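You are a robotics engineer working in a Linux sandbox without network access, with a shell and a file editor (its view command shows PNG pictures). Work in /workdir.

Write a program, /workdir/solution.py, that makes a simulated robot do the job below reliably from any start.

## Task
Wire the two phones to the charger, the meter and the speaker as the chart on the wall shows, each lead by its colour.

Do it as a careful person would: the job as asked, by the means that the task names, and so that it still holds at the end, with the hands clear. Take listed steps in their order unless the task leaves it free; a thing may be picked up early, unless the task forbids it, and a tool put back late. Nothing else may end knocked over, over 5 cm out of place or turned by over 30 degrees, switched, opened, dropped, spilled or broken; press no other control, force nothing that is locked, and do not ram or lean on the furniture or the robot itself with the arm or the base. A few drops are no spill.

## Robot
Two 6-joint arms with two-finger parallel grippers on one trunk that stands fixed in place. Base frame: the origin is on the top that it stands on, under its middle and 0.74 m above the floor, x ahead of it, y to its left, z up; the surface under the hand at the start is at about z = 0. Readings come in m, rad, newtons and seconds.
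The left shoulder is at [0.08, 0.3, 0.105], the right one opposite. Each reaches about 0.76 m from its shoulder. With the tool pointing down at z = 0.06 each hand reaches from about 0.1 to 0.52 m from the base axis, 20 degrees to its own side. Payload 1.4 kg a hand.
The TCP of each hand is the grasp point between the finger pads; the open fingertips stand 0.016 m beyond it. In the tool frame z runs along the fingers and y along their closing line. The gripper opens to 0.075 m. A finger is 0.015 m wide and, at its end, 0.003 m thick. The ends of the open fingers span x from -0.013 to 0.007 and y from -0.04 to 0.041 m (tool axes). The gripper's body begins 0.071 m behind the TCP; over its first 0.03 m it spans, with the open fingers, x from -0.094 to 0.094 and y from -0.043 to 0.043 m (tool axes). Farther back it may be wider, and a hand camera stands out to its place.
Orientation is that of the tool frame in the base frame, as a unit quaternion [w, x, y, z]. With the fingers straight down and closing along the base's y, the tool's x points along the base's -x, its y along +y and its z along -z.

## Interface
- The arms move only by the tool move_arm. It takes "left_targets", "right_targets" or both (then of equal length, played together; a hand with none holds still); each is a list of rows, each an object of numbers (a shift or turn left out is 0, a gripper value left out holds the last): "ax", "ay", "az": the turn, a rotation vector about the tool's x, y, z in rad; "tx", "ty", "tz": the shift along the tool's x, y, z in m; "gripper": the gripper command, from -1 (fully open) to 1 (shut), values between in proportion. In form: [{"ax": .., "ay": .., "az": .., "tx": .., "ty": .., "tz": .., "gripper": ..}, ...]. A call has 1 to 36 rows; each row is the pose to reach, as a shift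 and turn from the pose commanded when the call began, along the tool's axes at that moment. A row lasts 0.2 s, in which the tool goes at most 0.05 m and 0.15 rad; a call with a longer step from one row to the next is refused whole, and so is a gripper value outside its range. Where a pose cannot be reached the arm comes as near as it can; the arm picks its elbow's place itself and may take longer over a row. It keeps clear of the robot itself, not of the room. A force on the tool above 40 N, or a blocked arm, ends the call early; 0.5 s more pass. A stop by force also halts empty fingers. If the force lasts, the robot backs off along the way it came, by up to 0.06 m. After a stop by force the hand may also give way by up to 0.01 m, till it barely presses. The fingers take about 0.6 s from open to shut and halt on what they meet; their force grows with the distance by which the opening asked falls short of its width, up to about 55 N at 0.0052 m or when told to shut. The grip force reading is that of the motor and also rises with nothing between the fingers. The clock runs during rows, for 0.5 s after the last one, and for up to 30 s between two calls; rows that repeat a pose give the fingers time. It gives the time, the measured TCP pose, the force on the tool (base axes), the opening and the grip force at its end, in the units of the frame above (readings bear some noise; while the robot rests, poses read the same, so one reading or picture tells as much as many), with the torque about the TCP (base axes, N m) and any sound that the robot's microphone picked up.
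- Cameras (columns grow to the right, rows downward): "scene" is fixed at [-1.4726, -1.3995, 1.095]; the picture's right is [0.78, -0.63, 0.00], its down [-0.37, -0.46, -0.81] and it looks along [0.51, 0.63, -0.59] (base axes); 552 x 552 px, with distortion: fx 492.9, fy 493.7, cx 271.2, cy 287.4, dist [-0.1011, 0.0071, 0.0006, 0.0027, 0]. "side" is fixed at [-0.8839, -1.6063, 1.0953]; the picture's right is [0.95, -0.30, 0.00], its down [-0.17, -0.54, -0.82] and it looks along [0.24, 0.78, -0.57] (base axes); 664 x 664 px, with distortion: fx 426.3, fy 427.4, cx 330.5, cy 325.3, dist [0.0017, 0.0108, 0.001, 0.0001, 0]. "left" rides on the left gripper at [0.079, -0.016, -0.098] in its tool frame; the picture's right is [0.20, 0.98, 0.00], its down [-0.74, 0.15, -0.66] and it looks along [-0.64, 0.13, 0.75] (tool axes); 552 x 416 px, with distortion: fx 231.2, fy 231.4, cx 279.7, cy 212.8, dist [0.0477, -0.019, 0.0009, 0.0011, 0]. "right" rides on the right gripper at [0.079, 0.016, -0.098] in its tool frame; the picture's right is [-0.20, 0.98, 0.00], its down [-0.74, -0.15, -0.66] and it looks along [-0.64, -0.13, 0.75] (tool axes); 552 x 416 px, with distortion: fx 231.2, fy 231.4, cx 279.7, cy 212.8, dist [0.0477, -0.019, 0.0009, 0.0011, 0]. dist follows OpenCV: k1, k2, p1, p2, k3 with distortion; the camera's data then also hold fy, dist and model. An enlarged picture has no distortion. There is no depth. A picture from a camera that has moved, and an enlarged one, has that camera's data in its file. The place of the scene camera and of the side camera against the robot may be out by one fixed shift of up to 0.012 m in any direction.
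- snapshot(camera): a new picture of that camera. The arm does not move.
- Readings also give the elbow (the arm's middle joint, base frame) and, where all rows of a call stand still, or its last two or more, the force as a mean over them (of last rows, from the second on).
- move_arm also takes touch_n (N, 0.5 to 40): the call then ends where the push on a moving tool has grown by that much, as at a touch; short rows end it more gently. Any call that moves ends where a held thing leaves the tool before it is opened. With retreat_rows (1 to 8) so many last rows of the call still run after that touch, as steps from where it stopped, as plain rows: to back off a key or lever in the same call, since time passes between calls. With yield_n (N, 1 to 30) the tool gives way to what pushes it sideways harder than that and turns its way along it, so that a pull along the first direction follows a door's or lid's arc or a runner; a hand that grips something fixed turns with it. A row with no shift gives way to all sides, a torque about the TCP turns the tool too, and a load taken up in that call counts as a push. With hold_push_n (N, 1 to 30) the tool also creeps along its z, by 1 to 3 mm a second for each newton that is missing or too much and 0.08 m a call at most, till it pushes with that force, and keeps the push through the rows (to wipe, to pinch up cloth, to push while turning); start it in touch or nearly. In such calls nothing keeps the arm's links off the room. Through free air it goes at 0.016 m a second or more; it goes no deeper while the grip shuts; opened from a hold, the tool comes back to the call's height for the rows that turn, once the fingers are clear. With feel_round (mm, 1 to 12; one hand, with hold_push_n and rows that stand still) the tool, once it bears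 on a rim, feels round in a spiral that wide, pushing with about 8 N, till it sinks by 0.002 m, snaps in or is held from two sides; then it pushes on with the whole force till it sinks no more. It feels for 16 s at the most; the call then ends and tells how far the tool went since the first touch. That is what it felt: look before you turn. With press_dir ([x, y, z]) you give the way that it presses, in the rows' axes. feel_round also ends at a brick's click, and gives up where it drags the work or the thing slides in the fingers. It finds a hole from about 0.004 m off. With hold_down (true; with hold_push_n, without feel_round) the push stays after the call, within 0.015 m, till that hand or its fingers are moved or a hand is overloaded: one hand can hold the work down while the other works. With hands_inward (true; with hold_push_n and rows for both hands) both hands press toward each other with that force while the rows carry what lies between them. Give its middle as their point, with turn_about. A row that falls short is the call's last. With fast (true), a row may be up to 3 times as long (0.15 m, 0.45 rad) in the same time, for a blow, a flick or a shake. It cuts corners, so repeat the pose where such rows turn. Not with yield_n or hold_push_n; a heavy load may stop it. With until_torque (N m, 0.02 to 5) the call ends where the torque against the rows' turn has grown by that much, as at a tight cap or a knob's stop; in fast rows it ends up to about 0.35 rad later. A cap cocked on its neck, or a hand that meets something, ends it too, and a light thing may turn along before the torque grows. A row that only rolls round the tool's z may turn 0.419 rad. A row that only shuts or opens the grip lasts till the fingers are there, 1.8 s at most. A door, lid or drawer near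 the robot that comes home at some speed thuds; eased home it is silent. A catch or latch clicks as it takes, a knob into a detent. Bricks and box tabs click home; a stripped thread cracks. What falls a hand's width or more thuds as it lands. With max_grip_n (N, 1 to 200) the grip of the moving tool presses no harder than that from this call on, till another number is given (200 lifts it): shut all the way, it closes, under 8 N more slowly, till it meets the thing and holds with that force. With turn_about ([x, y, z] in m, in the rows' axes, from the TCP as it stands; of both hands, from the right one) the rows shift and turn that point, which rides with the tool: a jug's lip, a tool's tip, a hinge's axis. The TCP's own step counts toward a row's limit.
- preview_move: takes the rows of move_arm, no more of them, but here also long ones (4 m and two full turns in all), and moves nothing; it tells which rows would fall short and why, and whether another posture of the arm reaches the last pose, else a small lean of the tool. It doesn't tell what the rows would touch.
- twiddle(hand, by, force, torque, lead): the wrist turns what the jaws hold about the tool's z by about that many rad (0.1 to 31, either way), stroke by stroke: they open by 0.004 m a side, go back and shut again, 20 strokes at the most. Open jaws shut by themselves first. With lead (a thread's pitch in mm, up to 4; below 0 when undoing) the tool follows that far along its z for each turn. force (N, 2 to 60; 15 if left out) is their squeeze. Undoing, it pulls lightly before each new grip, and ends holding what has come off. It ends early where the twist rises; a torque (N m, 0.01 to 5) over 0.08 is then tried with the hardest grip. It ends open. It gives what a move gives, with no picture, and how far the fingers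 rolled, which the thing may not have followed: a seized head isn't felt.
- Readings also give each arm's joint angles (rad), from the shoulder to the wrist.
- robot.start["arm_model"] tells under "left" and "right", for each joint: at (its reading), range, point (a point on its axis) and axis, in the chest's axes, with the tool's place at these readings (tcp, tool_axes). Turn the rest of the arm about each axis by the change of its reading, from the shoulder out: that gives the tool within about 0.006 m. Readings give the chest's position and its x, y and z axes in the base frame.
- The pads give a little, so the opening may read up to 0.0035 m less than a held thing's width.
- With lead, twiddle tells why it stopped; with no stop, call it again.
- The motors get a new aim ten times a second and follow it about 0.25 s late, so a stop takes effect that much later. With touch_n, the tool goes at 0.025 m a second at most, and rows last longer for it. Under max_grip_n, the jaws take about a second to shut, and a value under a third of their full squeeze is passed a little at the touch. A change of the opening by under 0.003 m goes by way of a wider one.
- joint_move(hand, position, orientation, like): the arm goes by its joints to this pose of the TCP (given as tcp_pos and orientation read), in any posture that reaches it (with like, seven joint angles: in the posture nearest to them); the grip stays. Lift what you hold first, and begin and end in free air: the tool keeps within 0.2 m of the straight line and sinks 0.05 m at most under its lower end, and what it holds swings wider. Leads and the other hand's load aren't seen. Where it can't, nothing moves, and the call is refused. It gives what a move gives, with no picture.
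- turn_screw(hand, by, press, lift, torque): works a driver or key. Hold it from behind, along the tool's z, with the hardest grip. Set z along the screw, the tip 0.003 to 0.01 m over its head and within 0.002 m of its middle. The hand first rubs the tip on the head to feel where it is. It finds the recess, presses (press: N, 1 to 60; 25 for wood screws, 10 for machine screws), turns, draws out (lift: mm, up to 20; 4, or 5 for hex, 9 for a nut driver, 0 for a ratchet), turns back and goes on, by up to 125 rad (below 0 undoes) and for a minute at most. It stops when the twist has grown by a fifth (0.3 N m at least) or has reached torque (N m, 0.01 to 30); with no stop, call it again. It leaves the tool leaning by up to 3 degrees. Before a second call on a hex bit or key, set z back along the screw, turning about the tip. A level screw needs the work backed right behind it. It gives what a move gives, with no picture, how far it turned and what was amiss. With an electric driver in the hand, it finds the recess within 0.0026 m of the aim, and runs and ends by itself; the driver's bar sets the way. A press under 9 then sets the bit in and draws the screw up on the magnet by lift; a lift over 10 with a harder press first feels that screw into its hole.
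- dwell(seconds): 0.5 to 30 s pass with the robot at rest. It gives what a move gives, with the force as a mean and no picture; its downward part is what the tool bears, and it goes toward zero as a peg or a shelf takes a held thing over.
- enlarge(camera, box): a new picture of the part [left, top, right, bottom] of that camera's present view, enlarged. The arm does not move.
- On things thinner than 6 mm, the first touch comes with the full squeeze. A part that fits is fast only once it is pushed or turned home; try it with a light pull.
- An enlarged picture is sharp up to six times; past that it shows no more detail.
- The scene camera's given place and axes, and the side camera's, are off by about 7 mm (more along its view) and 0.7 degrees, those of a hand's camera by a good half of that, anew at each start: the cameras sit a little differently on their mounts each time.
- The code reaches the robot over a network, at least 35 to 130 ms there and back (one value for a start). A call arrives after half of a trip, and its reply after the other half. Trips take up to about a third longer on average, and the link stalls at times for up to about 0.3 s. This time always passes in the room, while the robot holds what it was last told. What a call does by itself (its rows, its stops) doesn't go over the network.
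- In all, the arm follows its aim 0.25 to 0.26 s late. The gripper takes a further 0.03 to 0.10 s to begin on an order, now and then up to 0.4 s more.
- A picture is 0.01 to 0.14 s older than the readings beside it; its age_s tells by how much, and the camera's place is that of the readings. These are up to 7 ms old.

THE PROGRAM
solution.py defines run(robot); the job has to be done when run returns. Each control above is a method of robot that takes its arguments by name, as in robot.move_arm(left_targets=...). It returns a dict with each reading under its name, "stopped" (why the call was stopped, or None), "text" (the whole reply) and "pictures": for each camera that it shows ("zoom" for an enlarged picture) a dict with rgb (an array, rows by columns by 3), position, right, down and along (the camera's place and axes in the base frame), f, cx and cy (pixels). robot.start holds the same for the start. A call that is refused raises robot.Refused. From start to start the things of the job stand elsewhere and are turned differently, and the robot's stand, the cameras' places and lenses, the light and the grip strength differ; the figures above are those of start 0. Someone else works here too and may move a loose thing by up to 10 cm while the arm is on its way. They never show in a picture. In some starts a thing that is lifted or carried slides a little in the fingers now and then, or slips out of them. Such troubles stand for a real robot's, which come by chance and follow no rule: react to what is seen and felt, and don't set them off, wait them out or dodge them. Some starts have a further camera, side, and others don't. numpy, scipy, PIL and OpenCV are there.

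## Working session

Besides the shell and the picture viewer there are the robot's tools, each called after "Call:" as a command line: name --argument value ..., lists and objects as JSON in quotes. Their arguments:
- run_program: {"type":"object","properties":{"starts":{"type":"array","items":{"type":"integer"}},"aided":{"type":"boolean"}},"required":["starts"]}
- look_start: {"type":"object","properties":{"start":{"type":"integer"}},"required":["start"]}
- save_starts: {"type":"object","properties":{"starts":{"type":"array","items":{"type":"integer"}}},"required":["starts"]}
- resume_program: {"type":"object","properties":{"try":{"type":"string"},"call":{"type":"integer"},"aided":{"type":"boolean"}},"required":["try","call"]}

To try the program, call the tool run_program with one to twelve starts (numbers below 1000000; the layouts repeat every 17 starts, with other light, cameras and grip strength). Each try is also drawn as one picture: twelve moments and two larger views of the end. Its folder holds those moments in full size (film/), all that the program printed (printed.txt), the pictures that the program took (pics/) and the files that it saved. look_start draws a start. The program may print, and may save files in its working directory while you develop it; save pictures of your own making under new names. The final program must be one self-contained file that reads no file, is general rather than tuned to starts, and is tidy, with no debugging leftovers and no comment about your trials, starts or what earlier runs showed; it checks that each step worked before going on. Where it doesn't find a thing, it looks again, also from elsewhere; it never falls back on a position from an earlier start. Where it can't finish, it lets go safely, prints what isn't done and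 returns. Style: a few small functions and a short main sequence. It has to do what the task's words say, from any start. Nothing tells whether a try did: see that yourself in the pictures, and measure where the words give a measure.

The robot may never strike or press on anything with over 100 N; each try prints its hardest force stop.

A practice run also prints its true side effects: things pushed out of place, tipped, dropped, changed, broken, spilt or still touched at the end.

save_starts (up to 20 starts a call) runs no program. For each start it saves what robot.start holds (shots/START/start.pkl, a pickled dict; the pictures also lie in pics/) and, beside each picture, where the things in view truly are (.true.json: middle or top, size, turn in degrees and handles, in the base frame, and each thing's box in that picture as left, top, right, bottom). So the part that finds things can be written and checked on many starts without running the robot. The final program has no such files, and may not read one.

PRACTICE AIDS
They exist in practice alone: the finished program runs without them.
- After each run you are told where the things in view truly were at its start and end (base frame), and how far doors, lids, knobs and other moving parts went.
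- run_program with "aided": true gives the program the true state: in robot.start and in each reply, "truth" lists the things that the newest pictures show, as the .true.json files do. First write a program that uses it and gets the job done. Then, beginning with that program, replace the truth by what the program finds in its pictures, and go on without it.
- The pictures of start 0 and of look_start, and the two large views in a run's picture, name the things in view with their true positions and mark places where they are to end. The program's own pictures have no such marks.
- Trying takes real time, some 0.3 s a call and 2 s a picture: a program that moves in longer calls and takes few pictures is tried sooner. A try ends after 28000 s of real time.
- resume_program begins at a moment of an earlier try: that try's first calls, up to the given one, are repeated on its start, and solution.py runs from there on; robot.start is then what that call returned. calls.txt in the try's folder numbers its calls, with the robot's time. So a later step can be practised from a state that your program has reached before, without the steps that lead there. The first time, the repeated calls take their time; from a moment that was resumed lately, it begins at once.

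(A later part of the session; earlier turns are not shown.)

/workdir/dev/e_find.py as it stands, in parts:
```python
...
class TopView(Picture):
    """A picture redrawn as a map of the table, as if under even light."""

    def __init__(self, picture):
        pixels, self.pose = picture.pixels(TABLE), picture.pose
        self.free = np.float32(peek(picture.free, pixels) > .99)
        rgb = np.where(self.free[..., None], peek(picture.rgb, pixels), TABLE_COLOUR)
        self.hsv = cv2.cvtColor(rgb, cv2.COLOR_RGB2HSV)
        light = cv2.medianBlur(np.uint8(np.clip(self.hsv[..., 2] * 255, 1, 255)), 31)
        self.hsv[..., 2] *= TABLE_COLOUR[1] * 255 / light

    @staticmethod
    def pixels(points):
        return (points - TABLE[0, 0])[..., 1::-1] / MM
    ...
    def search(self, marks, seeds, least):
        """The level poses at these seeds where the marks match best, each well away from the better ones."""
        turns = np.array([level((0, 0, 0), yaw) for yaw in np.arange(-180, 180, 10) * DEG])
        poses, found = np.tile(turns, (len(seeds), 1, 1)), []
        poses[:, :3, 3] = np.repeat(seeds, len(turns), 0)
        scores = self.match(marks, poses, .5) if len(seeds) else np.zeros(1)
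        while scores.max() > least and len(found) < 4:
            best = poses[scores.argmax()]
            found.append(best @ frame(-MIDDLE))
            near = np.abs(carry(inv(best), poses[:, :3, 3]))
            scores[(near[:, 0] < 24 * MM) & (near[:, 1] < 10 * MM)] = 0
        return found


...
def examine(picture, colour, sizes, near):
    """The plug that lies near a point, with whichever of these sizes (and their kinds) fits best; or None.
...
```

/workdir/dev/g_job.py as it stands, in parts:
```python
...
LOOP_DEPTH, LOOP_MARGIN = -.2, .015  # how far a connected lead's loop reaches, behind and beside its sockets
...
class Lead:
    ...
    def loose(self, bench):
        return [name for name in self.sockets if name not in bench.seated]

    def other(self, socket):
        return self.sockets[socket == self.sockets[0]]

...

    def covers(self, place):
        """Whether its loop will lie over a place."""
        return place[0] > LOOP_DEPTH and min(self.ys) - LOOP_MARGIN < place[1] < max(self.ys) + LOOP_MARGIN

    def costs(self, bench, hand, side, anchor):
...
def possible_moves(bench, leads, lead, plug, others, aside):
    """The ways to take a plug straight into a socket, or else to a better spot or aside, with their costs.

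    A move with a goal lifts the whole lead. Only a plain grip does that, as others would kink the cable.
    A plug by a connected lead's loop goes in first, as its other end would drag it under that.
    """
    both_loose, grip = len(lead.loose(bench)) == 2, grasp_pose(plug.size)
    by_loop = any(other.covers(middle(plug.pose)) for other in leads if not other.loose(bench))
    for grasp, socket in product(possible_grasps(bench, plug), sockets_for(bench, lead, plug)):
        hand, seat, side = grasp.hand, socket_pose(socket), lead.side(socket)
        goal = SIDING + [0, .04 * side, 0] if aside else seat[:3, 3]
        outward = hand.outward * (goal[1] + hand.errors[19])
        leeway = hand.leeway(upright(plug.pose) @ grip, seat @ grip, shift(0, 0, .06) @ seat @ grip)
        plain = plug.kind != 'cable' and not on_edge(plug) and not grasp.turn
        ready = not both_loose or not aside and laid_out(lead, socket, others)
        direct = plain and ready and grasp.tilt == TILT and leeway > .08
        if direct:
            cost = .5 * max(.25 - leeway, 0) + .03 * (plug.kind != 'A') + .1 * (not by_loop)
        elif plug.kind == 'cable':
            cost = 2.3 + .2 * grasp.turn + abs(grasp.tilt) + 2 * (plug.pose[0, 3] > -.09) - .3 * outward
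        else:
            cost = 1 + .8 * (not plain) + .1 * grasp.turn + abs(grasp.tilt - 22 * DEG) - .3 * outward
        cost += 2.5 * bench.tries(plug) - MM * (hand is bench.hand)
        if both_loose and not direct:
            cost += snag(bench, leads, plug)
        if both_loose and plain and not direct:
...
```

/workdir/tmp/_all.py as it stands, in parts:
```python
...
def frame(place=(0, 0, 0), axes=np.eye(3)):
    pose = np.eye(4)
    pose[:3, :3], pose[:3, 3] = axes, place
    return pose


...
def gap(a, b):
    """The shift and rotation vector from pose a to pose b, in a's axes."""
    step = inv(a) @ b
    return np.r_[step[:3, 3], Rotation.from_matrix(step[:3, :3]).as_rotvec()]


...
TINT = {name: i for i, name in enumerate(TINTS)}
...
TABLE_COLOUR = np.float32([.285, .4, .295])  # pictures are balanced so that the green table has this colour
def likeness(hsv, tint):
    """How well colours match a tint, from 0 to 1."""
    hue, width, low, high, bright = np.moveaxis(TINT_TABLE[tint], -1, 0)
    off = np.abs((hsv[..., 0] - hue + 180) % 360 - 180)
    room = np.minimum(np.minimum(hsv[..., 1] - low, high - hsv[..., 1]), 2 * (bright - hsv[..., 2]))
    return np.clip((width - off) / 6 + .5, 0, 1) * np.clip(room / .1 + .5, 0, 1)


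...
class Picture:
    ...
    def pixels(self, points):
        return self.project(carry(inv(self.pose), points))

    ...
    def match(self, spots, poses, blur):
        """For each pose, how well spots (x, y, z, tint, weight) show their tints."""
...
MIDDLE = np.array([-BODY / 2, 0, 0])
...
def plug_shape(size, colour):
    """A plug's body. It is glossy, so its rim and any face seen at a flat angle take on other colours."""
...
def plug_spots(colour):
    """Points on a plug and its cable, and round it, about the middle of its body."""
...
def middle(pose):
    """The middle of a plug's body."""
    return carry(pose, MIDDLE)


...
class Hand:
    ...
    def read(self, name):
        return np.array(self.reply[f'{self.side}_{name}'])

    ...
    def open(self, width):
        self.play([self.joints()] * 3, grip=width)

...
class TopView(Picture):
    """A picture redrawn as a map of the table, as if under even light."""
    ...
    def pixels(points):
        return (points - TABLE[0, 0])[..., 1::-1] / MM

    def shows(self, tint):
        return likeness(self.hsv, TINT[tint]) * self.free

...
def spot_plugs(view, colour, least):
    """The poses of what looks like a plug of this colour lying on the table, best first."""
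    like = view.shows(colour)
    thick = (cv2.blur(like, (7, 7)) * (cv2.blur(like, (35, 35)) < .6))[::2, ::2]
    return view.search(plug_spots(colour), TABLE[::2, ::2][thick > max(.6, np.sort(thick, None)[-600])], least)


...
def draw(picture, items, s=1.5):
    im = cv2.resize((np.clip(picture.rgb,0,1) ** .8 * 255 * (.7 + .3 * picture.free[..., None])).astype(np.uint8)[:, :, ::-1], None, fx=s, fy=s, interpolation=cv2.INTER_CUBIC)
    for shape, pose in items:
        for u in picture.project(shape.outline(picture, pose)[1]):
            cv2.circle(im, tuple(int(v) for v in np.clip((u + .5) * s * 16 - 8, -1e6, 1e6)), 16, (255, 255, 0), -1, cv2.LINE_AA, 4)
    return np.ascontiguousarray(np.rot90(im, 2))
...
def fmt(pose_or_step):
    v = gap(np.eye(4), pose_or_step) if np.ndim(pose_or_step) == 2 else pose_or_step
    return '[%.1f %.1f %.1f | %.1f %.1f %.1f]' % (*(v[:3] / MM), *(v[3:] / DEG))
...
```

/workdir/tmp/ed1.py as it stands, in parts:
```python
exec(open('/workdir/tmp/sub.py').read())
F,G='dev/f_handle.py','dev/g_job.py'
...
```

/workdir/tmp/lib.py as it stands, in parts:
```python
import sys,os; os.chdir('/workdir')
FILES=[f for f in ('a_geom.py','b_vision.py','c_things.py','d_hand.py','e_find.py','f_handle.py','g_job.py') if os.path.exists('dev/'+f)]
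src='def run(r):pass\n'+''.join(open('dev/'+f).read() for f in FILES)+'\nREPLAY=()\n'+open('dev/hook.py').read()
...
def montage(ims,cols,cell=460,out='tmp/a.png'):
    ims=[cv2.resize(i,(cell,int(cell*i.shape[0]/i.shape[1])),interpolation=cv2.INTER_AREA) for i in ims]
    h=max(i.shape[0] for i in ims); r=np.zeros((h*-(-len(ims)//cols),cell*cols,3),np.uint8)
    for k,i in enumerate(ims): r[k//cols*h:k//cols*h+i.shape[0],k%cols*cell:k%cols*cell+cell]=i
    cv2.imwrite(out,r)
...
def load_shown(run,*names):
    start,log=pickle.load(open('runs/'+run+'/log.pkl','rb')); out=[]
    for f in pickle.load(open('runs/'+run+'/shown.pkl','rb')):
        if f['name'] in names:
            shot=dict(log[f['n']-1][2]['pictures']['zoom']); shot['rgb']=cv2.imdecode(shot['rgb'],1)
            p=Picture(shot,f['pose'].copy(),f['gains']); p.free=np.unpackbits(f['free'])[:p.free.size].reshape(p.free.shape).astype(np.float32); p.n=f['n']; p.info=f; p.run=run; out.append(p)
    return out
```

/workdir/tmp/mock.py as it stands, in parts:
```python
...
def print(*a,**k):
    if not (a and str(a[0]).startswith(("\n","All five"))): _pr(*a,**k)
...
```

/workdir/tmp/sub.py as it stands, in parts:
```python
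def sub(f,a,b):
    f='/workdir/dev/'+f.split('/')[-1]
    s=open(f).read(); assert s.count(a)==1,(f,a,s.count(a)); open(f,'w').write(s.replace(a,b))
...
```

View /workdir/tmp/a.png

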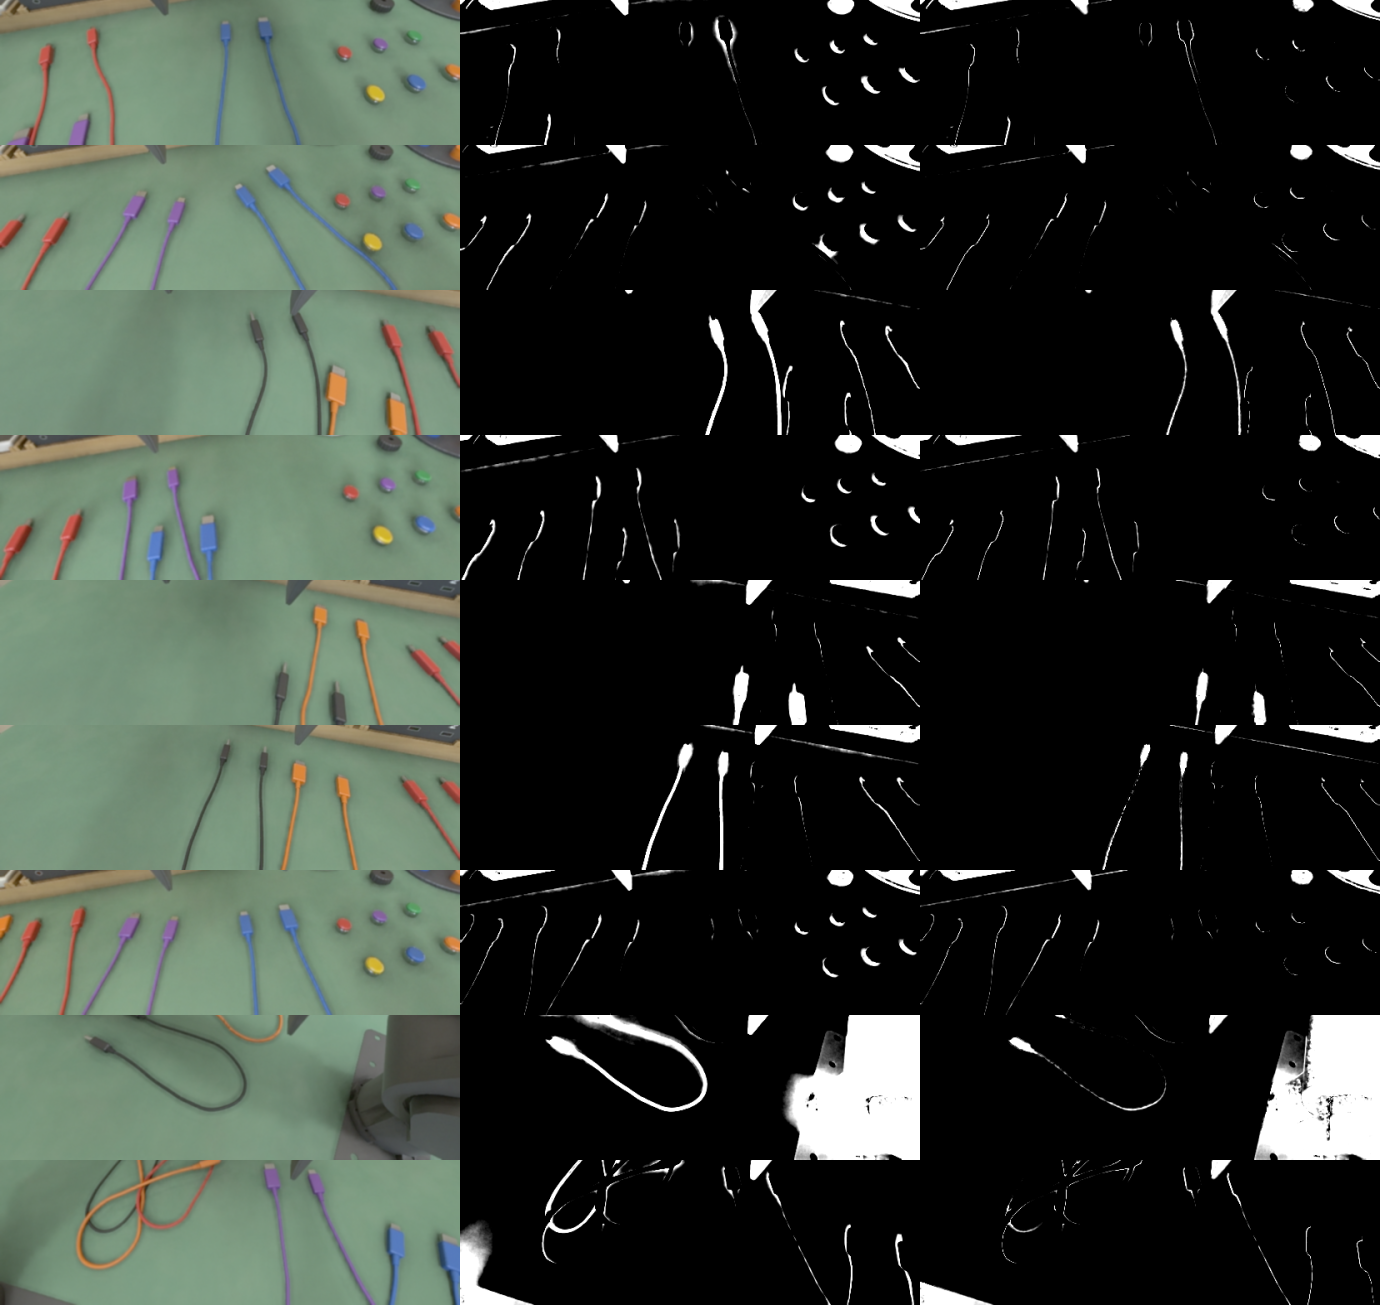

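```bash
cd /workdir && cat > tmp/dark4.py <<'EOF'
exec(open('/workdir/tmp/lib.py').read())
import glob
ims=[]
def lit(hsv,less):
    h=hsv.copy(); h[...,2]=np.maximum(h[...,2],.4*likeness(hsv-np.float32([0,less,0]),TINT['green'])); return h
for r in sorted(glob.glob('runs/01[6-8]*')):
    if not os.path.exists(r+'/log.pkl'): continue
    best=None
    for p in load_shown(r[5:],'over')[:5]:
        v=TopView(p); g=spot_plugs(v,'black',.55)
        if not g: continue
        h0=v.hsv; row=[]; out=[]
        for less in (1,.08,.06,0):
            v.hsv=lit(h0,less); gs=spot_plugs(v,'black',.55)
            out.append([round(float(v.match(plug_spots('black'),(x@frame(MIDDLE))[None],.5)[0]),2) for x in gs])
            c=TopView.pixels(middle(g[0])).astype(int); m=np.pad(v.shows('black'),300)[c[1]+300-220:c[1]+300+40,c[0]+300-170:c[0]+300+170]
            row.append(cv2.cvtColor(np.uint8(m*255),8)[::-1,::-1])
        print(r,p.n,out)
        s=sum(x>.77 for x in out[0])
        if best is None or s>best[0]: best=s,np.hstack(row[:3])
    if best: ims.append(best[1])
montage(ims[:16],2,690)
EOF
python3 tmp/dark4.py
```

```text
runs/016_start17 33 [[0.98, 0.98], [0.98, 0.93], [0.98, 0.85], [0.9, 0.76]]
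runs/016_start17 35 [[0.98, 0.98], [0.98, 0.95], [0.97, 0.84], [0.8, 0.74]]
runs/016_start17 37 [[0.82, 0.59], [0.67], [], []]
runs/016_start17 39 [[0.89, 0.88, 0.57], [0.79, 0.71], [0.76, 0.66], [0.69]]
runs/016_start18 35 [[0.95, 0.95], [0.95, 0.95], [0.95, 0.95], [0.87, 0.81]]
runs/016_start18 37 [[0.9, 0.74], [0.86, 0.61], [0.8, 0.58], [0.69]]
runs/016_start18 39 [[0.91, 0.63], [0.91, 0.6], [0.91, 0.59], [0.8]]
runs/016_start20 33 [[0.97, 0.8, 0.58], [0.97, 0.8, 0.56], [0.97, 0.8], [0.92, 0.78]]
runs/016_start20 35 [[0.98, 0.6, 0.58], [0.98, 0.6], [0.97, 0.6], [0.95]]
runs/016_start20 37 [[0.56], [], [], []]
runs/016_start20 39 [[0.93, 0.92, 0.63, 0.58], [0.91, 0.89], [0.9, 0.87, 0.55], [0.84, 0.81]]
runs/016_start21 33 [[0.94, 0.91], [0.94, 0.91], [0.94, 0.9], [0.88, 0.86]]
runs/016_start21 35 [[0.93, 0.83], [0.93, 0.8], [0.93, 0.78], [0.85, 0.7]]
runs/016_start21 37 [[0.96, 0.86], [0.92, 0.85], [0.9, 0.83], [0.78, 0.75]]
runs/016_start21 39 [[0.94, 0.82], [0.93, 0.81], [0.93, 0.8], [0.91, 0.77]]
runs/016_start24 33 [[0.96, 0.85], [0.96, 0.78], [0.96, 0.77], [0.92, 0.75]]
runs/016_start24 35 [[0.97, 0.76, 0.64], [0.97, 0.76], [0.98, 0.74, 0.56], [0.96, 0.66]]
runs/016_start24 37 [[0.95, 0.86, 0.58], [0.91, 0.83], [0.87, 0.74], [0.77, 0.63]]
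runs/016_start24 39 [[0.98, 0.95], [0.96, 0.93], [0.96, 0.86], [0.91, 0.85]]
runs/016_start24 41 [[0.77], [0.72], [0.66], [0.62]]
runs/016_start25 33 [[0.96, 0.94, 0.61, 0.58], [0.96, 0.94, 0.58], [0.96, 0.93], [0.91, 0.9]]
runs/016_start25 35 [[0.96, 0.95, 0.58], [0.96, 0.95, 0.58], [0.96, 0.95, 0.58], [0.92, 0.91]]
runs/016_start25 37 [[0.76, 0.56], [0.67], [0.66], [0.58]]
runs/016_start25 39 [[0.82, 0.75, 0.57], [0.8, 0.7], [0.79, 0.7], [0.72, 0.6]]
runs/016_start26 33 [[0.91, 0.84], [0.91, 0.84], [0.91, 0.84], [0.87, 0.79]]
runs/016_start26 35 [[0.84], [0.84], [0.84], [0.79]]
runs/016_start26 37 [[0.96, 0.76], [0.95, 0.76], [0.9, 0.76], [0.77, 0.62]]
runs/016_start26 39 [[0.94, 0.92, 0.58, 0.56], [0.9, 0.86], [0.9, 0.86], [0.88, 0.83]]
runs/016_start27 33 [[0.93, 0.56], [0.92, 0.56], [0.88, 0.56], [0.73]]
runs/016_start27 35 [[0.91, 0.9, 0.75, 0.67], [0.9, 0.78, 0.75, 0.67], [0.9, 0.75, 0.75, 0.67], [0.8, 0.74, 0.68, 0.67]]
runs/016_start27 37 [[0.77, 0.6, 0.57], [0.73, 0.6], [0.67, 0.6], [0.6, 0.59]]
runs/016_start27 39 [[0.8, 0.75, 0.57], [0.69, 0.66], [0.69, 0.65], [0.58, 0.55]]
runs/016_start29 33 [[0.96, 0.91, 0.64], [0.96, 0.83, 0.64], [0.95, 0.83, 0.62], [0.8, 0.76]]
runs/016_start29 35 [[0.74, 0.66], [0.67, 0.66], [0.66, 0.62], [0.66]]
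runs/016_start29 37 [[0.98, 0.94, 0.64, 0.58], [0.89, 0.89], [0.89, 0.87], [0.88, 0.84]]
runs/016_start31 33 [[0.98, 0.87], [0.98, 0.87], [0.98, 0.85], [0.9, 0.77]]
runs/016_start31 35 [[0.96, 0.82], [0.96, 0.82], [0.96, 0.82], [0.9, 0.77]]
runs/016_start31 37 [[0.82, 0.6], [0.8], [0.78], [0.73]]
runs/016_start31 39 [[0.87, 0.72, 0.56], [0.85, 0.7], [0.83, 0.7], [0.78, 0.68]]
runs/016_start32 35 [[0.97, 0.89], [0.97, 0.86], [0.96, 0.84], [0.79, 0.79]]
runs/016_start32 37 [[0.98, 0.91], [0.98, 0.89], [0.95, 0.86], [0.87, 0.78]]
runs/016_start32 39 [[0.88, 0.56], [0.88], [0.86], [0.77]]
runs/016_start32 41 [[0.87, 0.83], [0.88, 0.81], [0.86, 0.82], [0.79, 0.71]]
runs/016_start33 33 [[0.99, 0.98, 0.57], [0.98, 0.93], [0.97, 0.9], [0.88, 0.86]]
runs/016_start33 35 [[0.99, 0.97, 0.57], [0.99, 0.96], [0.97, 0.96], [0.95, 0.89]]
runs/016_start33 37 [[0.6, 0.55], [], [], []]
runs/016_start33 39 [[0.77, 0.73, 0.59], [0.57], [0.57], []]
runs/017_start17 32 [[0.82, 0.59], [0.8, 0.58], [0.78], [0.71]]
runs/017_start24 110 [[0.99, 0.96], [0.95, 0.89], [0.94, 0.87], [0.88, 0.81]]
runs/017_start25 32 [[0.8, 0.56], [0.73], [0.72], [0.68]]
runs/017_start25 108 [[0.85, 0.79, 0.55], [0.84, 0.72], [0.82, 0.71], [0.75, 0.64]]
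runs/017_start33 32 [[0.58], [], [], []]
runs/017_start33 113 [[0.83, 0.82, 0.57, 0.56], [0.76, 0.6], [0.68], [0.55]]
runs/018_start13 31 [[0.96, 0.91], [0.91, 0.9], [0.9, 0.88], [0.78, 0.73]]
runs/018_start13 50 [[0.93, 0.91], [0.93, 0.91], [0.92, 0.9], [0.88, 0.78]]
runs/018_start5 31 [[0.95, 0.92], [0.95, 0.92], [0.95, 0.92], [0.82, 0.76]]
runs/018_start5 50 [[0.98, 0.98], [0.98, 0.97], [0.97, 0.95], [0.92, 0.79]]
runs/018_start6 31 [[0.98, 0.89, 0.56], [0.97, 0.88], [0.97, 0.84], [0.88, 0.81]]
runs/018_start6 34 [[0.97, 0.9, 0.59], [0.97, 0.9, 0.59], [0.97, 0.9], [0.91, 0.89]]
runs/018_start6 36 [[0.97, 0.95], [0.97, 0.93], [0.96, 0.9], [0.93, 0.86]]
runs/018_start6 38 [[0.98, 0.97, 0.66, 0.61], [0.96, 0.93, 0.59], [0.95, 0.93, 0.57], [0.93, 0.88]]
runs/018_start6 50 [[0.99, 0.97, 0.58, 0.58], [0.98, 0.96, 0.56], [0.97, 0.95], [0.92, 0.92]]
runs/018_start9 31 [[0.97, 0.78], [0.96, 0.78], [0.96, 0.77], [0.91, 0.74]]
runs/018_start9 50 [[0.96, 0.7, 0.61], [0.95, 0.67], [0.94, 0.66], [0.87, 0.62]]
runs/018_start9 69 [[0.85, 0.81], [0.86, 0.78], [0.86, 0.76], [0.84, 0.76]]
runs/018_start9 72 [[0.85, 0.76], [0.86, 0.7], [0.85, 0.7], [0.85, 0.7]]
runs/018_start9 74 [[0.84, 0.73], [0.84, 0.63], [0.84, 0.62], [0.83, 0.62]]
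```

View /workdir/tmp/a.png

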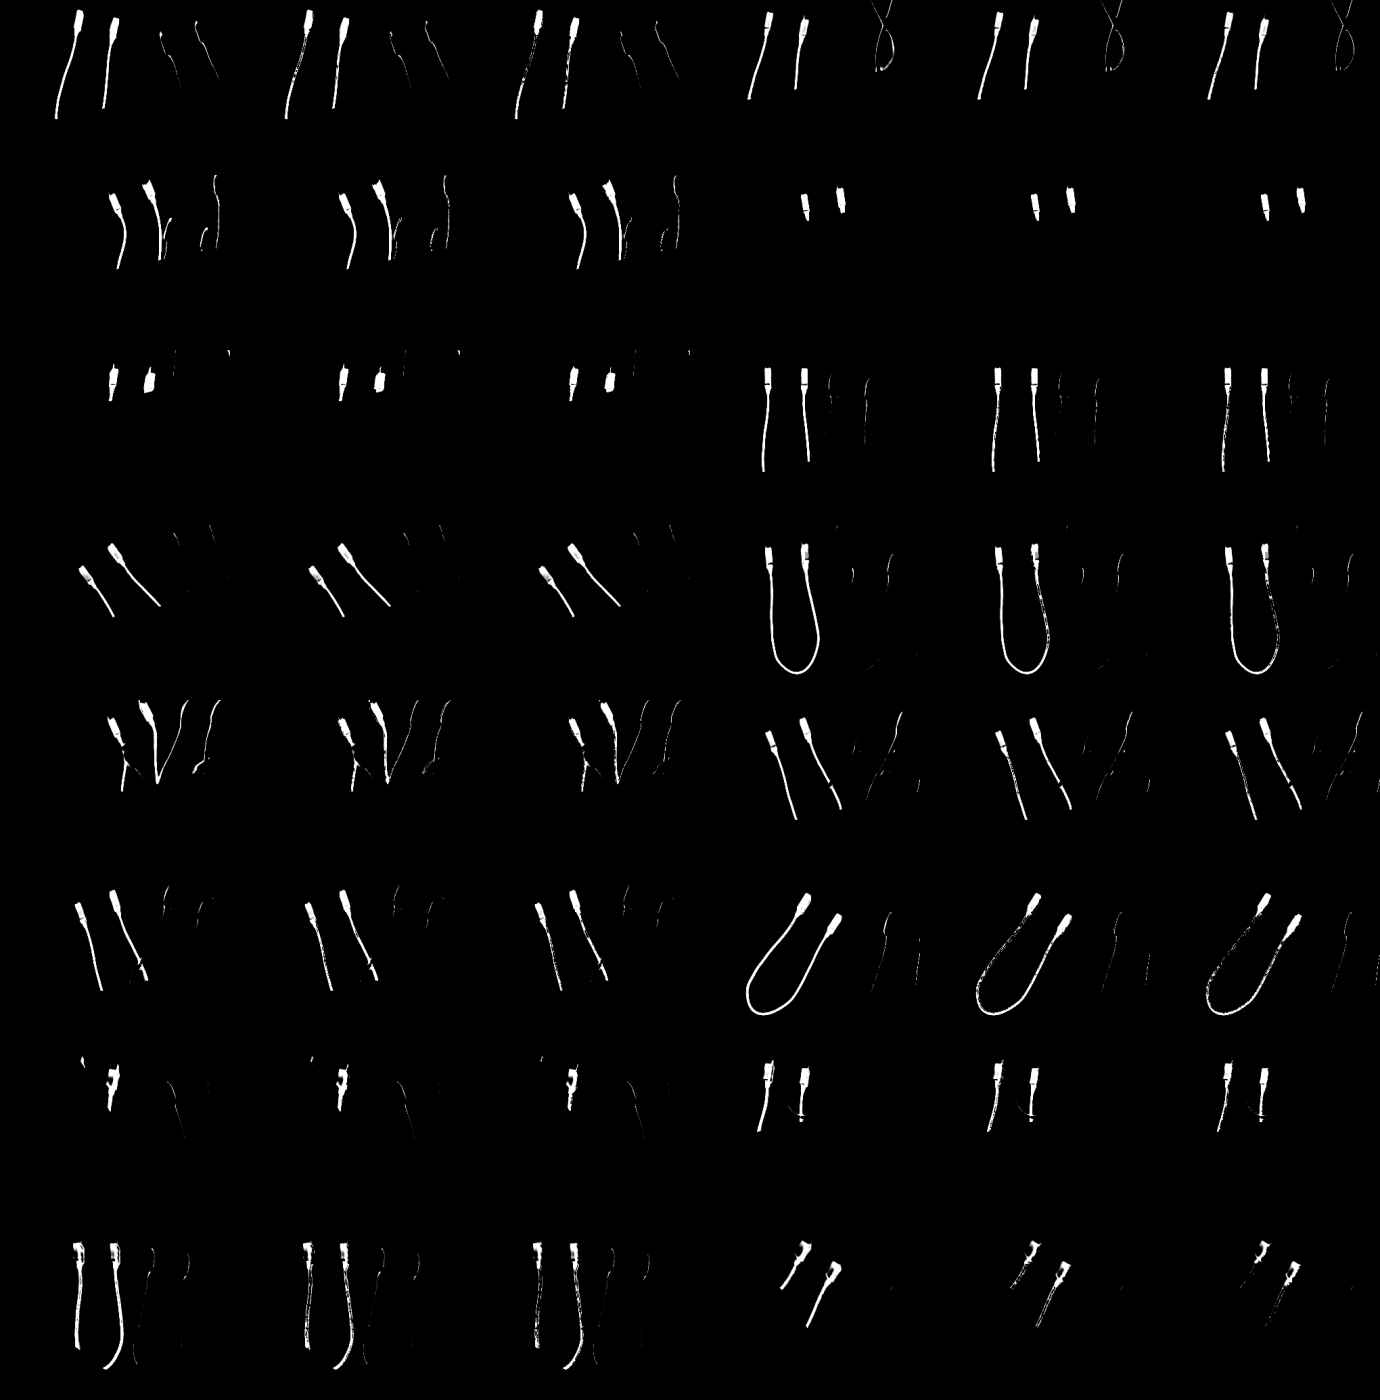

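```bash
cd /workdir && cp -r dev dev_old10 && cat > tmp/ed.py <<'EOF'
exec(open('/workdir/tmp/sub.py').read())
sub('e_find.py','''    """A picture redrawn as a map of the table, as if under even light."""
''','''    """A picture redrawn as a map of the table, as if under even light.

    An enlarged picture is sharp enough to tell hard shadows from black things, so these are lit up too.
    """
''')
sub('e_find.py','''        self.hsv[..., 2] *= TABLE_COLOUR[1] * 255 / light
''','''        self.hsv[..., 2] *= TABLE_COLOUR[1] * 255 / light
        if picture.f > 500:
            self.hsv[..., 2] = np.maximum(self.hsv[..., 2], TABLE_COLOUR[1] * self.shows('green'))
''')
sub('e_find.py','len(found) < 4','len(found) < 5')
sub('g_job.py','''    def covers(self, place):
        """Whether its loop will lie over a place."""
        return place[0] > LOOP_DEPTH and min(self.ys) - LOOP_MARGIN < place[1] < max(self.ys) + LOOP_MARGIN
''','''    def inside(self, place):
        """How far a place lies within the stretch of table that its loop will take up."""
        return min(place[0] - LOOP_DEPTH, place[1] - min(self.ys) + LOOP_MARGIN, max(self.ys) + LOOP_MARGIN - place[1])

    def covers(self, place):
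        return self.inside(place) > 0
''')
sub('g_job.py','''    by_loop = any(other.covers(middle(plug.pose)) for other in leads if not other.loose(bench))
''','''    in_loop = max(other.inside(middle(plug.pose)) * (not other.loose(bench)) for other in leads)
''')
sub('g_job.py',"+ .1 * (not by_loop)","- 3 * in_loop")
EOF
cat tmp/sub.py; python3 tmp/ed.py; grep -h -E "MOVE blue.*True" runs/029*/printed.txt runs/030*/printed.txt | cut -c1-130
cat > tmp/dark5.py <<'EOF'
exec(open('/workdir/tmp/lib.py').read())
import glob
say=lambda*a:None; show=lambda*a:None
for r in sorted(glob.glob('runs/01[6-8]*')):
    if not os.path.exists(r+'/log.pkl'): continue
    for p in load_shown(r[5:],'examine'):
        f=p.f; 
        g=spot_plugs(TopView(p),'black',.4)
        if not g: continue
        e=examine(p,'black',{(10,10):'jack'},middle(g[0]))
        v=TopView(p)
        print(r,p.n,round(p.f),[round(float(v.match(plug_spots('black'),(x@frame(MIDDLE))[None],.5)[0]),2) for x in g], e and fmt(gap(g[0],e.pose)))
EOF
python3 tmp/dark5.py
```

```text
def sub(f,a,b):
    f='/workdir/dev/'+f.split('/')[-1]
    s=open(f).read(); assert s.count(a)==1,(f,a,s.count(a)); open(f,'w').write(s.replace(a,b))
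def between(f,a,b,new):
    f='/workdir/dev/'+f.split('/')[-1]
    s=open(f).read(); i=s.index(a); j=s.index(b,i+1); open(f,'w').write(s[:i]+new+s[j:])
[284] MOVE blue white phone USB (13, 8) [-128.4 8.5 4.0 | -1.9 1.3 30.0] True left 40 0 cost 0.03 None 496.2
[317] MOVE blue charger 1 (16, 9) [-80.9 -48.8 4.8 | 2.5 0.9 -34.8] True left 40 0 cost 0.10 None 541.1
[272] MOVE blue charger 1 (16, 9) [-149.5 2.8 4.0 | 0.8 0.8 -2.6] True right 40 0 cost -0.00 None 459.0
[301] MOVE blue white phone USB (13, 8) [-134.0 69.4 3.3 | 0.6 1.5 59.5] True right 40 0 cost 0.03 None 494.1
[317] MOVE blue white phone USB (13, 8) [-100.4 32.0 4.0 | -2.4 1.2 38.0] True right 40 0 cost 0.03 None 522.9
[285] MOVE blue charger 1 (16, 9) [-70.0 -12.1 3.3 | 1.1 0.4 -36.9] True left 40 0 cost -0.00 None 471.5
[318] MOVE blue white phone USB (13, 8) [-62.1 142.5 3.7 | -0.6 5.9 36.5] True left 40 0 cost 0.03 None 515.6
[281] MOVE blue white phone USB (13, 8) [-115.5 -4.0 3.1 | 0.7 0.3 -12.3] True left 40 0 cost 0.03 None 466.5
[312] MOVE blue charger 1 (16, 9) [-113.2 -52.1 3.9 | 2.2 0.5 -45.7] True left 40 0 cost 0.10 None 508.4
[305] MOVE blue charger 1 (16, 9) [-138.7 -9.6 4.2 | -1.1 1.2 -2.8] True right 40 0 cost -0.00 None 527.0
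[337] MOVE blue white phone USB (13, 8) [-107.8 57.1 4.2 | -3.2 1.2 44.4] True left 40 0 cost 0.03 None 571.8
[371] MOVE blue white phone USB (13, 8) [-167.6 60.8 3.1 | -10.9 0.9 44.1] True left 40 0 cost 0.03 None 628.9
[279] MOVE blue white phone USB (13, 8) [-131.1 34.4 4.3 | -9.8 2.6 2.3] True left 40 0 cost 0.03 None 439.4
[318] MOVE blue charger 1 (16, 9) [-121.2 -36.9 2.9 | 2.2 -1.5 -90.8] True left 40 0 cost 0.10 None 487.8
[277] MOVE blue white phone USB (13, 8) [-140.2 19.6 3.2 | -2.1 1.2 35.3] True left 40 0 cost 0.03 None 427.3
[306] MOVE blue charger 1 (16, 9) [-94.5 -76.6 3.9 | 0.9 0.6 -43.5] True left 40 0 cost 0.10 None 463.4
[403] MOVE blue charger 1 (16, 9) [-136.3 5.2 3.1 | 0.2 1.5 -5.7] True right 40 0 cost -0.00 None 675.0
[436] MOVE blue white phone USB (13, 8) [-110.8 65.8 3.8 | -3.6 2.1 47.4] True right 40 0 cost 0.03 None 713.7
[457] MOVE blue white phone USB (13, 8) [-126.2 54.2 3.3 | -4.2 1.8 55.2] True right 40 0 cost 0.03 None 733.2
[474] MOVE blue white phone USB (13, 8) [-153.1 68.2 3.4 | -4.5 2.6 47.4] True right 40 0 cost 0.03 None 783.1
runs/018_start13 32 1391 [0.94, 0.76, 0.41] [-4.4 -1.5 0.2 | -0.2 -1.7 -3.0]
runs/018_start13 33 1388 [0.89, 0.66] [-3.0 -1.6 0.7 | -2.3 -1.5 -3.1]
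runs/018_start13 51 1286 [0.96] [-3.0 1.3 0.4 | -1.0 -0.7 3.3]
runs/018_start13 52 1397 [0.94, 0.45] None
runs/018_start5 32 1406 [0.93, 0.51, 0.42] [-4.3 0.8 0.9 | -0.3 -1.1 4.7]
runs/018_start5 33 1388 [0.95, 0.5, 0.47] [-3.8 -2.2 0.4 | 0.2 -2.0 -5.4]
runs/018_start5 51 1312 [0.99] [-3.8 0.7 1.6 | -0.8 -0.5 0.6]
runs/018_start5 52 1389 [0.97, 0.44] [-5.6 1.8 0.5 | 1.8 1.5 3.9]
runs/018_start6 32 1386 [0.98] [-3.4 -0.4 0.6 | -1.3 -2.2 -0.9]
runs/018_start6 39 1404 [0.97] [-3.7 0.6 1.2 | -1.3 -0.4 -0.9]
runs/018_start6 51 1342 [0.97] [-3.3 0.0 1.5 | -1.1 -0.3 -0.9]
runs/018_start6 52 1378 [0.98] [-3.5 -0.1 0.4 | -0.9 -1.9 -0.8]
runs/018_start6 64 1358 [0.9] [-4.6 -0.1 1.5 | -1.7 -0.2 -0.9]
runs/018_start6 65 1392 [0.9] [-3.2 0.6 0.9 | -0.9 -2.5 -0.9]
runs/018_start6 77 1342 [0.97] [-5.0 0.3 1.8 | -1.7 -0.7 -0.5]
runs/018_start6 78 1394 [0.88] [-3.3 0.6 0.9 | -1.0 -2.3 -0.9]
runs/018_start6 90 1346 [0.97] [-4.9 0.3 1.6 | -1.8 -0.5 -0.5]
runs/018_start6 91 1378 [0.97] [-2.8 -0.3 0.9 | -1.1 -2.8 -0.6]
runs/018_start9 32 1395 [0.91] [-0.4 3.6 2.0 | 2.9 0.9 6.4]
runs/018_start9 33 1309 [0.82, 0.59] [-2.9 2.9 1.8 | 2.9 -0.4 7.0]
runs/018_start9 51 1389 [0.91, 0.5] [-4.9 3.0 1.4 | 2.4 0.9 7.2]
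runs/018_start9 52 1204 [0.69] [-2.7 1.9 0.8 | -1.3 -0.1 6.1]
runs/018_start9 70 1173 [0.89] [-3.0 -0.6 0.2 | -0.1 1.0 0.4]
runs/018_start9 81 1040 [0.56] None
runs/018_start9 88 1384 [0.54, 0.51] None
runs/018_start9 106 1399 [0.94] [-2.9 4.0 1.2 | 2.1 4.6 5.2]
runs/018_start9 107 1225 [0.77] [-3.0 -1.1 0.2 | -1.8 2.7 -3.3]
runs/018_start9 125 1206 [0.95] [-3.0 -0.9 -0.0 | 1.1 3.2 1.6]
runs/018_start9 136 1063 [0.54] None
runs/018_start9 145 1409 [0.62, 0.43, 0.4] None
```

```bash
cd /workdir && cat > tmp/dark6.py <<'EOF'
exec(open('/workdir/tmp/lib.py').read())
say=print; show=lambda*a:None
ims=[]
for r,ns in (('018_start13',[52]),('018_start9',[81,88,136,145])):
    for p in load_shown(r,'examine'):
        if p.n not in ns: continue
        v=TopView(p); g=spot_plugs(v,'black',.4); print(r,p.n,fmt(g[0]))
        e=examine(p,'black',{(10,10):'jack'},middle(g[0]))
        ims.append(draw(p,[(plug_shape((10,10),'black'),g[0])]))
        c=TopView.pixels(middle(g[0])).astype(int); m=np.pad(v.shows('black'),300)[c[1]+300-38:c[1]+300+38,c[0]+300-50:c[0]+300+50]
        ims.append(cv2.cvtColor(np.uint8(m*255),8)[::-1,::-1])
montage(ims,4,345)
EOF
python3 tmp/dark6.py
```

```text
018_start13 52 [-49.2 170.3 4.0 | 0.0 0.0 10.0]
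  examine black (10, 10) 0 0 [-56.2 171.9 6.3 | 5.6 -3.9 14.6] 0.57
  examine black (10, 10) 0 22 [-54.0 174.5 9.3 | 8.6 13.8 9.5] 0.63
  examine black (10, 10) 30 5 [-58.1 172.8 8.5 | 20.6 8.3 12.1] 0.57
  examine black (10, 10) -30 5 [-48.2 171.9 3.8 | -27.3 4.3 14.1] 0.43
018_start9 81 [-366.7 217.5 4.0 | 0.0 0.0 -30.0]
  examine black (10, 10) 0 0 [-369.5 215.3 5.3 | 1.4 -2.1 -31.8] 0.46
  examine black (10, 10) 0 22 [-367.7 216.1 4.5 | 3.4 24.6 -27.0] 0.44
  examine black (10, 10) 30 5 [-368.1 214.8 6.1 | 32.2 -6.2 -28.5] 0.48
  examine black (10, 10) -30 5 [-367.0 214.9 7.6 | -30.7 15.5 -24.1] 0.54
018_start9 88 [-77.8 257.6 4.0 | 0.0 0.0 -20.0]
  examine black (10, 10) 0 0 [-78.3 256.1 4.6 | 1.8 0.4 -25.4] 0.48
  examine black (10, 10) 0 22 [-78.3 257.2 6.8 | -4.3 12.3 -14.7] 0.37
  examine black (10, 10) 30 5 [-78.3 255.5 8.0 | 31.6 -8.3 -28.8] 0.35
  examine black (10, 10) -30 5 [-77.9 256.9 1.6 | -26.0 18.4 -17.0] 0.4
018_start9 136 [-366.7 215.5 4.0 | 0.0 0.0 -30.0]
  examine black (10, 10) 0 0 [-371.2 211.5 4.5 | -1.5 1.0 -44.1] 0.43
  examine black (10, 10) 0 22 [-367.6 214.2 5.9 | 2.2 23.2 -29.9] 0.47
  examine black (10, 10) 30 5 [-368.5 213.7 6.0 | 30.0 -5.5 -30.7] 0.52
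  examine black (10, 10) -30 5 [-368.2 213.6 7.5 | -31.3 14.0 -28.6] 0.51
018_start9 145 [-77.8 255.6 4.0 | 0.0 0.0 -20.0]
  examine black (10, 10) 0 0 [-80.9 252.8 3.7 | 0.0 -0.1 -15.9] 0.27
  examine black (10, 10) 0 22 [-77.8 256.0 7.7 | 7.9 10.7 -12.3] 0.29
  examine black (10, 10) 30 5 [-78.6 255.2 8.8 | 29.3 -6.4 -26.1] 0.27
  examine black (10, 10) -30 5 [-79.3 255.0 7.9 | -33.7 10.1 -17.4] 0.45
```

View /workdir/tmp/a.png

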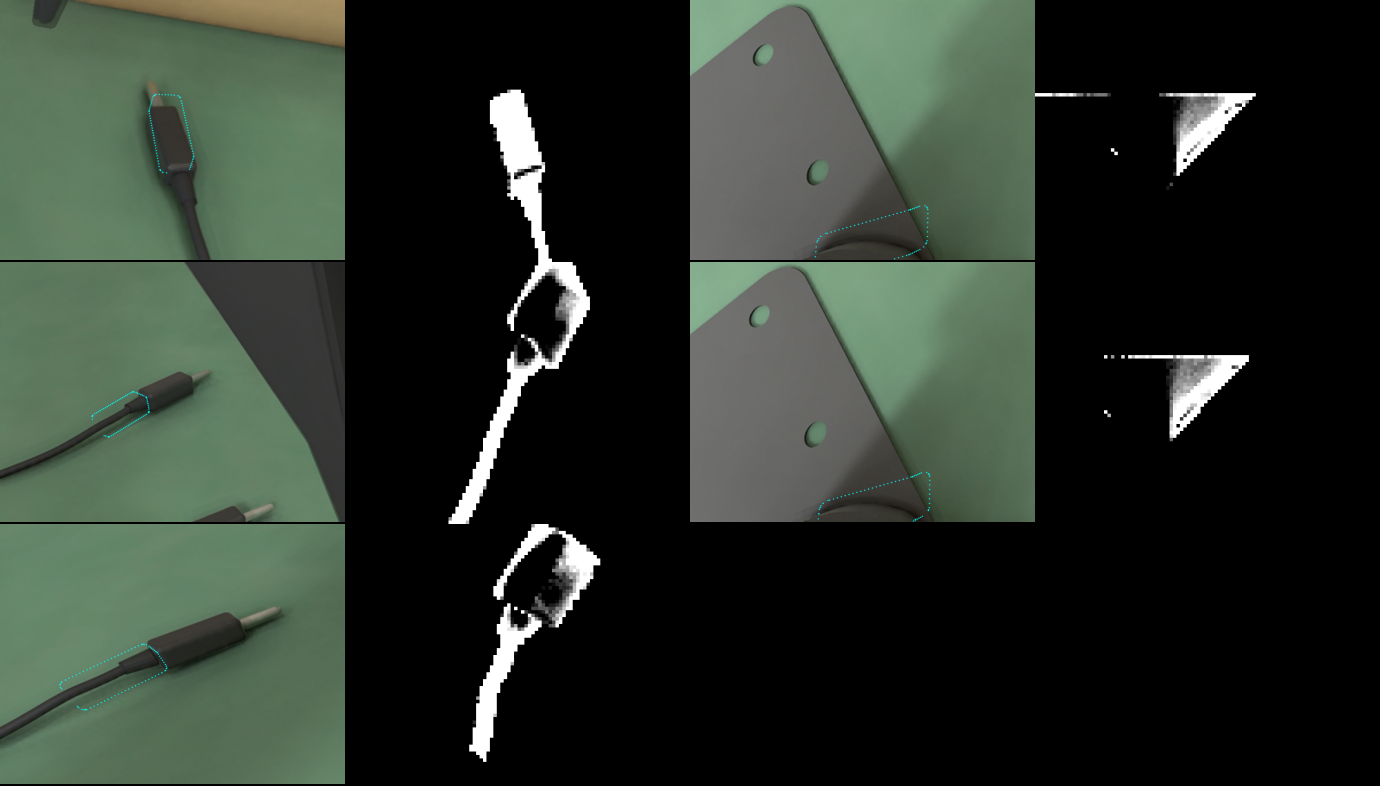

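```bash
cd /workdir && cat > tmp/dark7.py <<'EOF'
exec(open('/workdir/tmp/lib.py').read())
import glob,copy
L=[]
say=lambda*a:L.append(a[-1]); show=lambda*a:None
ims=[]
for r in sorted(glob.glob('runs/01[6-8]*')):
    if not os.path.exists(r+'/log.pkl'): continue
    for p in load_shown(r[5:],'examine'):
        g=spot_plugs(TopView(p),'black',.4)
        if not g: continue
        L.clear(); e=examine(p,'black',{(10,10):'jack'},middle(g[0])); a=list(L)
        q=copy.deepcopy(p); q.rgb=np.maximum(q.rgb,cv2.GaussianBlur(likeness(q.hsv,TINT['green']),(0,0),1)[...,None]*TABLE_COLOUR*.85); q.hsv=cv2.cvtColor(q.rgb,cv2.COLOR_RGB2HSV)
        L.clear(); e2=examine(q,'black',{(10,10):'jack'},middle(g[0]))
        print(r,p.n,[float(x) for x in a],[float(x) for x in L], e and e2 and fmt(gap(e.pose,e2.pose)))
        if a[0]<.9 or L[0]<.9: ims.append(draw(q,[(plug_shape((10,10),'black'),e2.pose)] if e2 else []))
montage(ims[:16],4,345)
EOF
python3 tmp/dark7.py
```

```text
runs/018_start13 32 [0.99] [0.78, 0.79, 0.81, 0.36] [-2.2 -0.6 2.6 | 3.7 3.8 0.2]
runs/018_start13 33 [1.0] [0.68, 0.83, 0.62, 0.58] [-1.4 0.3 -0.2 | 7.2 20.3 9.8]
runs/018_start13 51 [1.0] [0.82, 0.9, 0.69, 0.83] [-1.3 0.1 2.0 | -0.4 4.6 -0.7]
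runs/018_start13 52 [0.57, 0.62, 0.64, 0.41] [0.72, 0.73, 0.25, 0.71] None
runs/018_start5 32 [0.99] [0.71, 0.93, 0.66, 0.64] [-4.7 0.0 3.0 | 0.9 27.4 0.1]
runs/018_start5 33 [0.99] [0.81, 0.79, 0.74, 0.43] [-0.1 0.1 -0.1 | 1.8 2.2 0.6]
runs/018_start5 51 [0.99] [0.83, 0.88, 0.81, 0.83] [-1.1 -0.1 1.4 | -2.6 4.7 -0.4]
runs/018_start5 52 [0.54, 0.65, 0.71, 0.57] [0.63, 0.52, 0.33, 0.67] None
runs/018_start6 32 [0.96] [0.79, 0.88, 0.79, 0.7] [-0.1 0.2 -0.1 | 4.4 3.6 -0.0]
runs/018_start6 39 [0.98] [0.71, 0.8, 0.38, 0.85] [0.3 -0.9 -1.0 | -15.7 12.7 -1.3]
runs/018_start6 51 [0.95] [0.8, 0.83, 0.68, 0.77] [-0.3 -0.0 0.1 | -4.2 3.0 -0.2]
runs/018_start6 52 [0.99] [0.76, 0.8, 0.77, 0.7] [-0.7 0.2 -0.2 | 3.9 12.8 0.1]
runs/018_start6 64 [0.98] [0.73, 0.64, 0.46, 0.77] [1.5 -0.8 -2.7 | -7.1 5.6 -0.3]
runs/018_start6 65 [1.0] [0.76, 0.88, 0.61, 0.6] [-5.3 -0.1 5.5 | 0.1 23.2 0.4]
runs/018_start6 77 [0.98] [0.78, 0.76, 0.42, 0.62] [0.6 -0.2 -1.0 | -3.2 0.8 0.4]
runs/018_start6 78 [0.99] [0.72, 0.92, 0.65, 0.78] [-5.6 -0.0 6.0 | 1.0 24.2 0.6]
runs/018_start6 90 [0.98] [0.71, 0.81, 0.42, 0.85] [0.0 -0.8 -1.3 | -11.9 13.9 -1.3]
runs/018_start6 91 [0.99] [0.78, 0.83, 0.76, 0.71] [-0.5 0.1 -0.8 | 2.3 15.8 0.4]
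runs/018_start9 32 [0.96] [0.96] [0.6 -0.7 -0.9 | -6.0 -0.3 0.1]
runs/018_start9 33 [0.99] [0.97] [0.6 -0.8 -1.1 | -5.6 1.0 -0.5]
runs/018_start9 51 [0.79, 0.75, 0.7, 0.45] [0.9] [-0.9 0.2 0.8 | -9.2 3.0 -0.8]
runs/018_start9 52 [0.99] [0.88] [-0.6 0.1 1.2 | -2.1 0.8 0.2]
runs/018_start9 70 [0.94] [0.85, 0.76, 0.73, 0.84] [-0.0 0.1 0.2 | 3.1 -0.2 -0.2]
runs/018_start9 81 [0.36, 0.37, 0.56, 0.54] [0.3, 0.3, 0.51, 0.54] None
runs/018_start9 88 [0.49, 0.38, 0.36, 0.31] [0.37, 0.29, 0.37, 0.38] None
runs/018_start9 106 [1.0] [0.89] [1.2 -1.0 -1.2 | -5.1 -0.5 -0.1]
runs/018_start9 107 [1.0] [0.74, 0.84, 0.48, 0.77] [-0.6 0.1 1.1 | -5.1 1.4 0.1]
runs/018_start9 125 [0.99] [0.78, 0.87, 0.82, 0.74] [-0.1 0.1 0.0 | 1.7 2.0 0.3]
runs/018_start9 136 [0.43, 0.64, 0.52, 0.51] [0.21, 0.35, 0.33, 0.45] None
runs/018_start9 145 [0.27, 0.29, 0.26, 0.45] [0.22, 0.26, 0.26, 0.34] None
```

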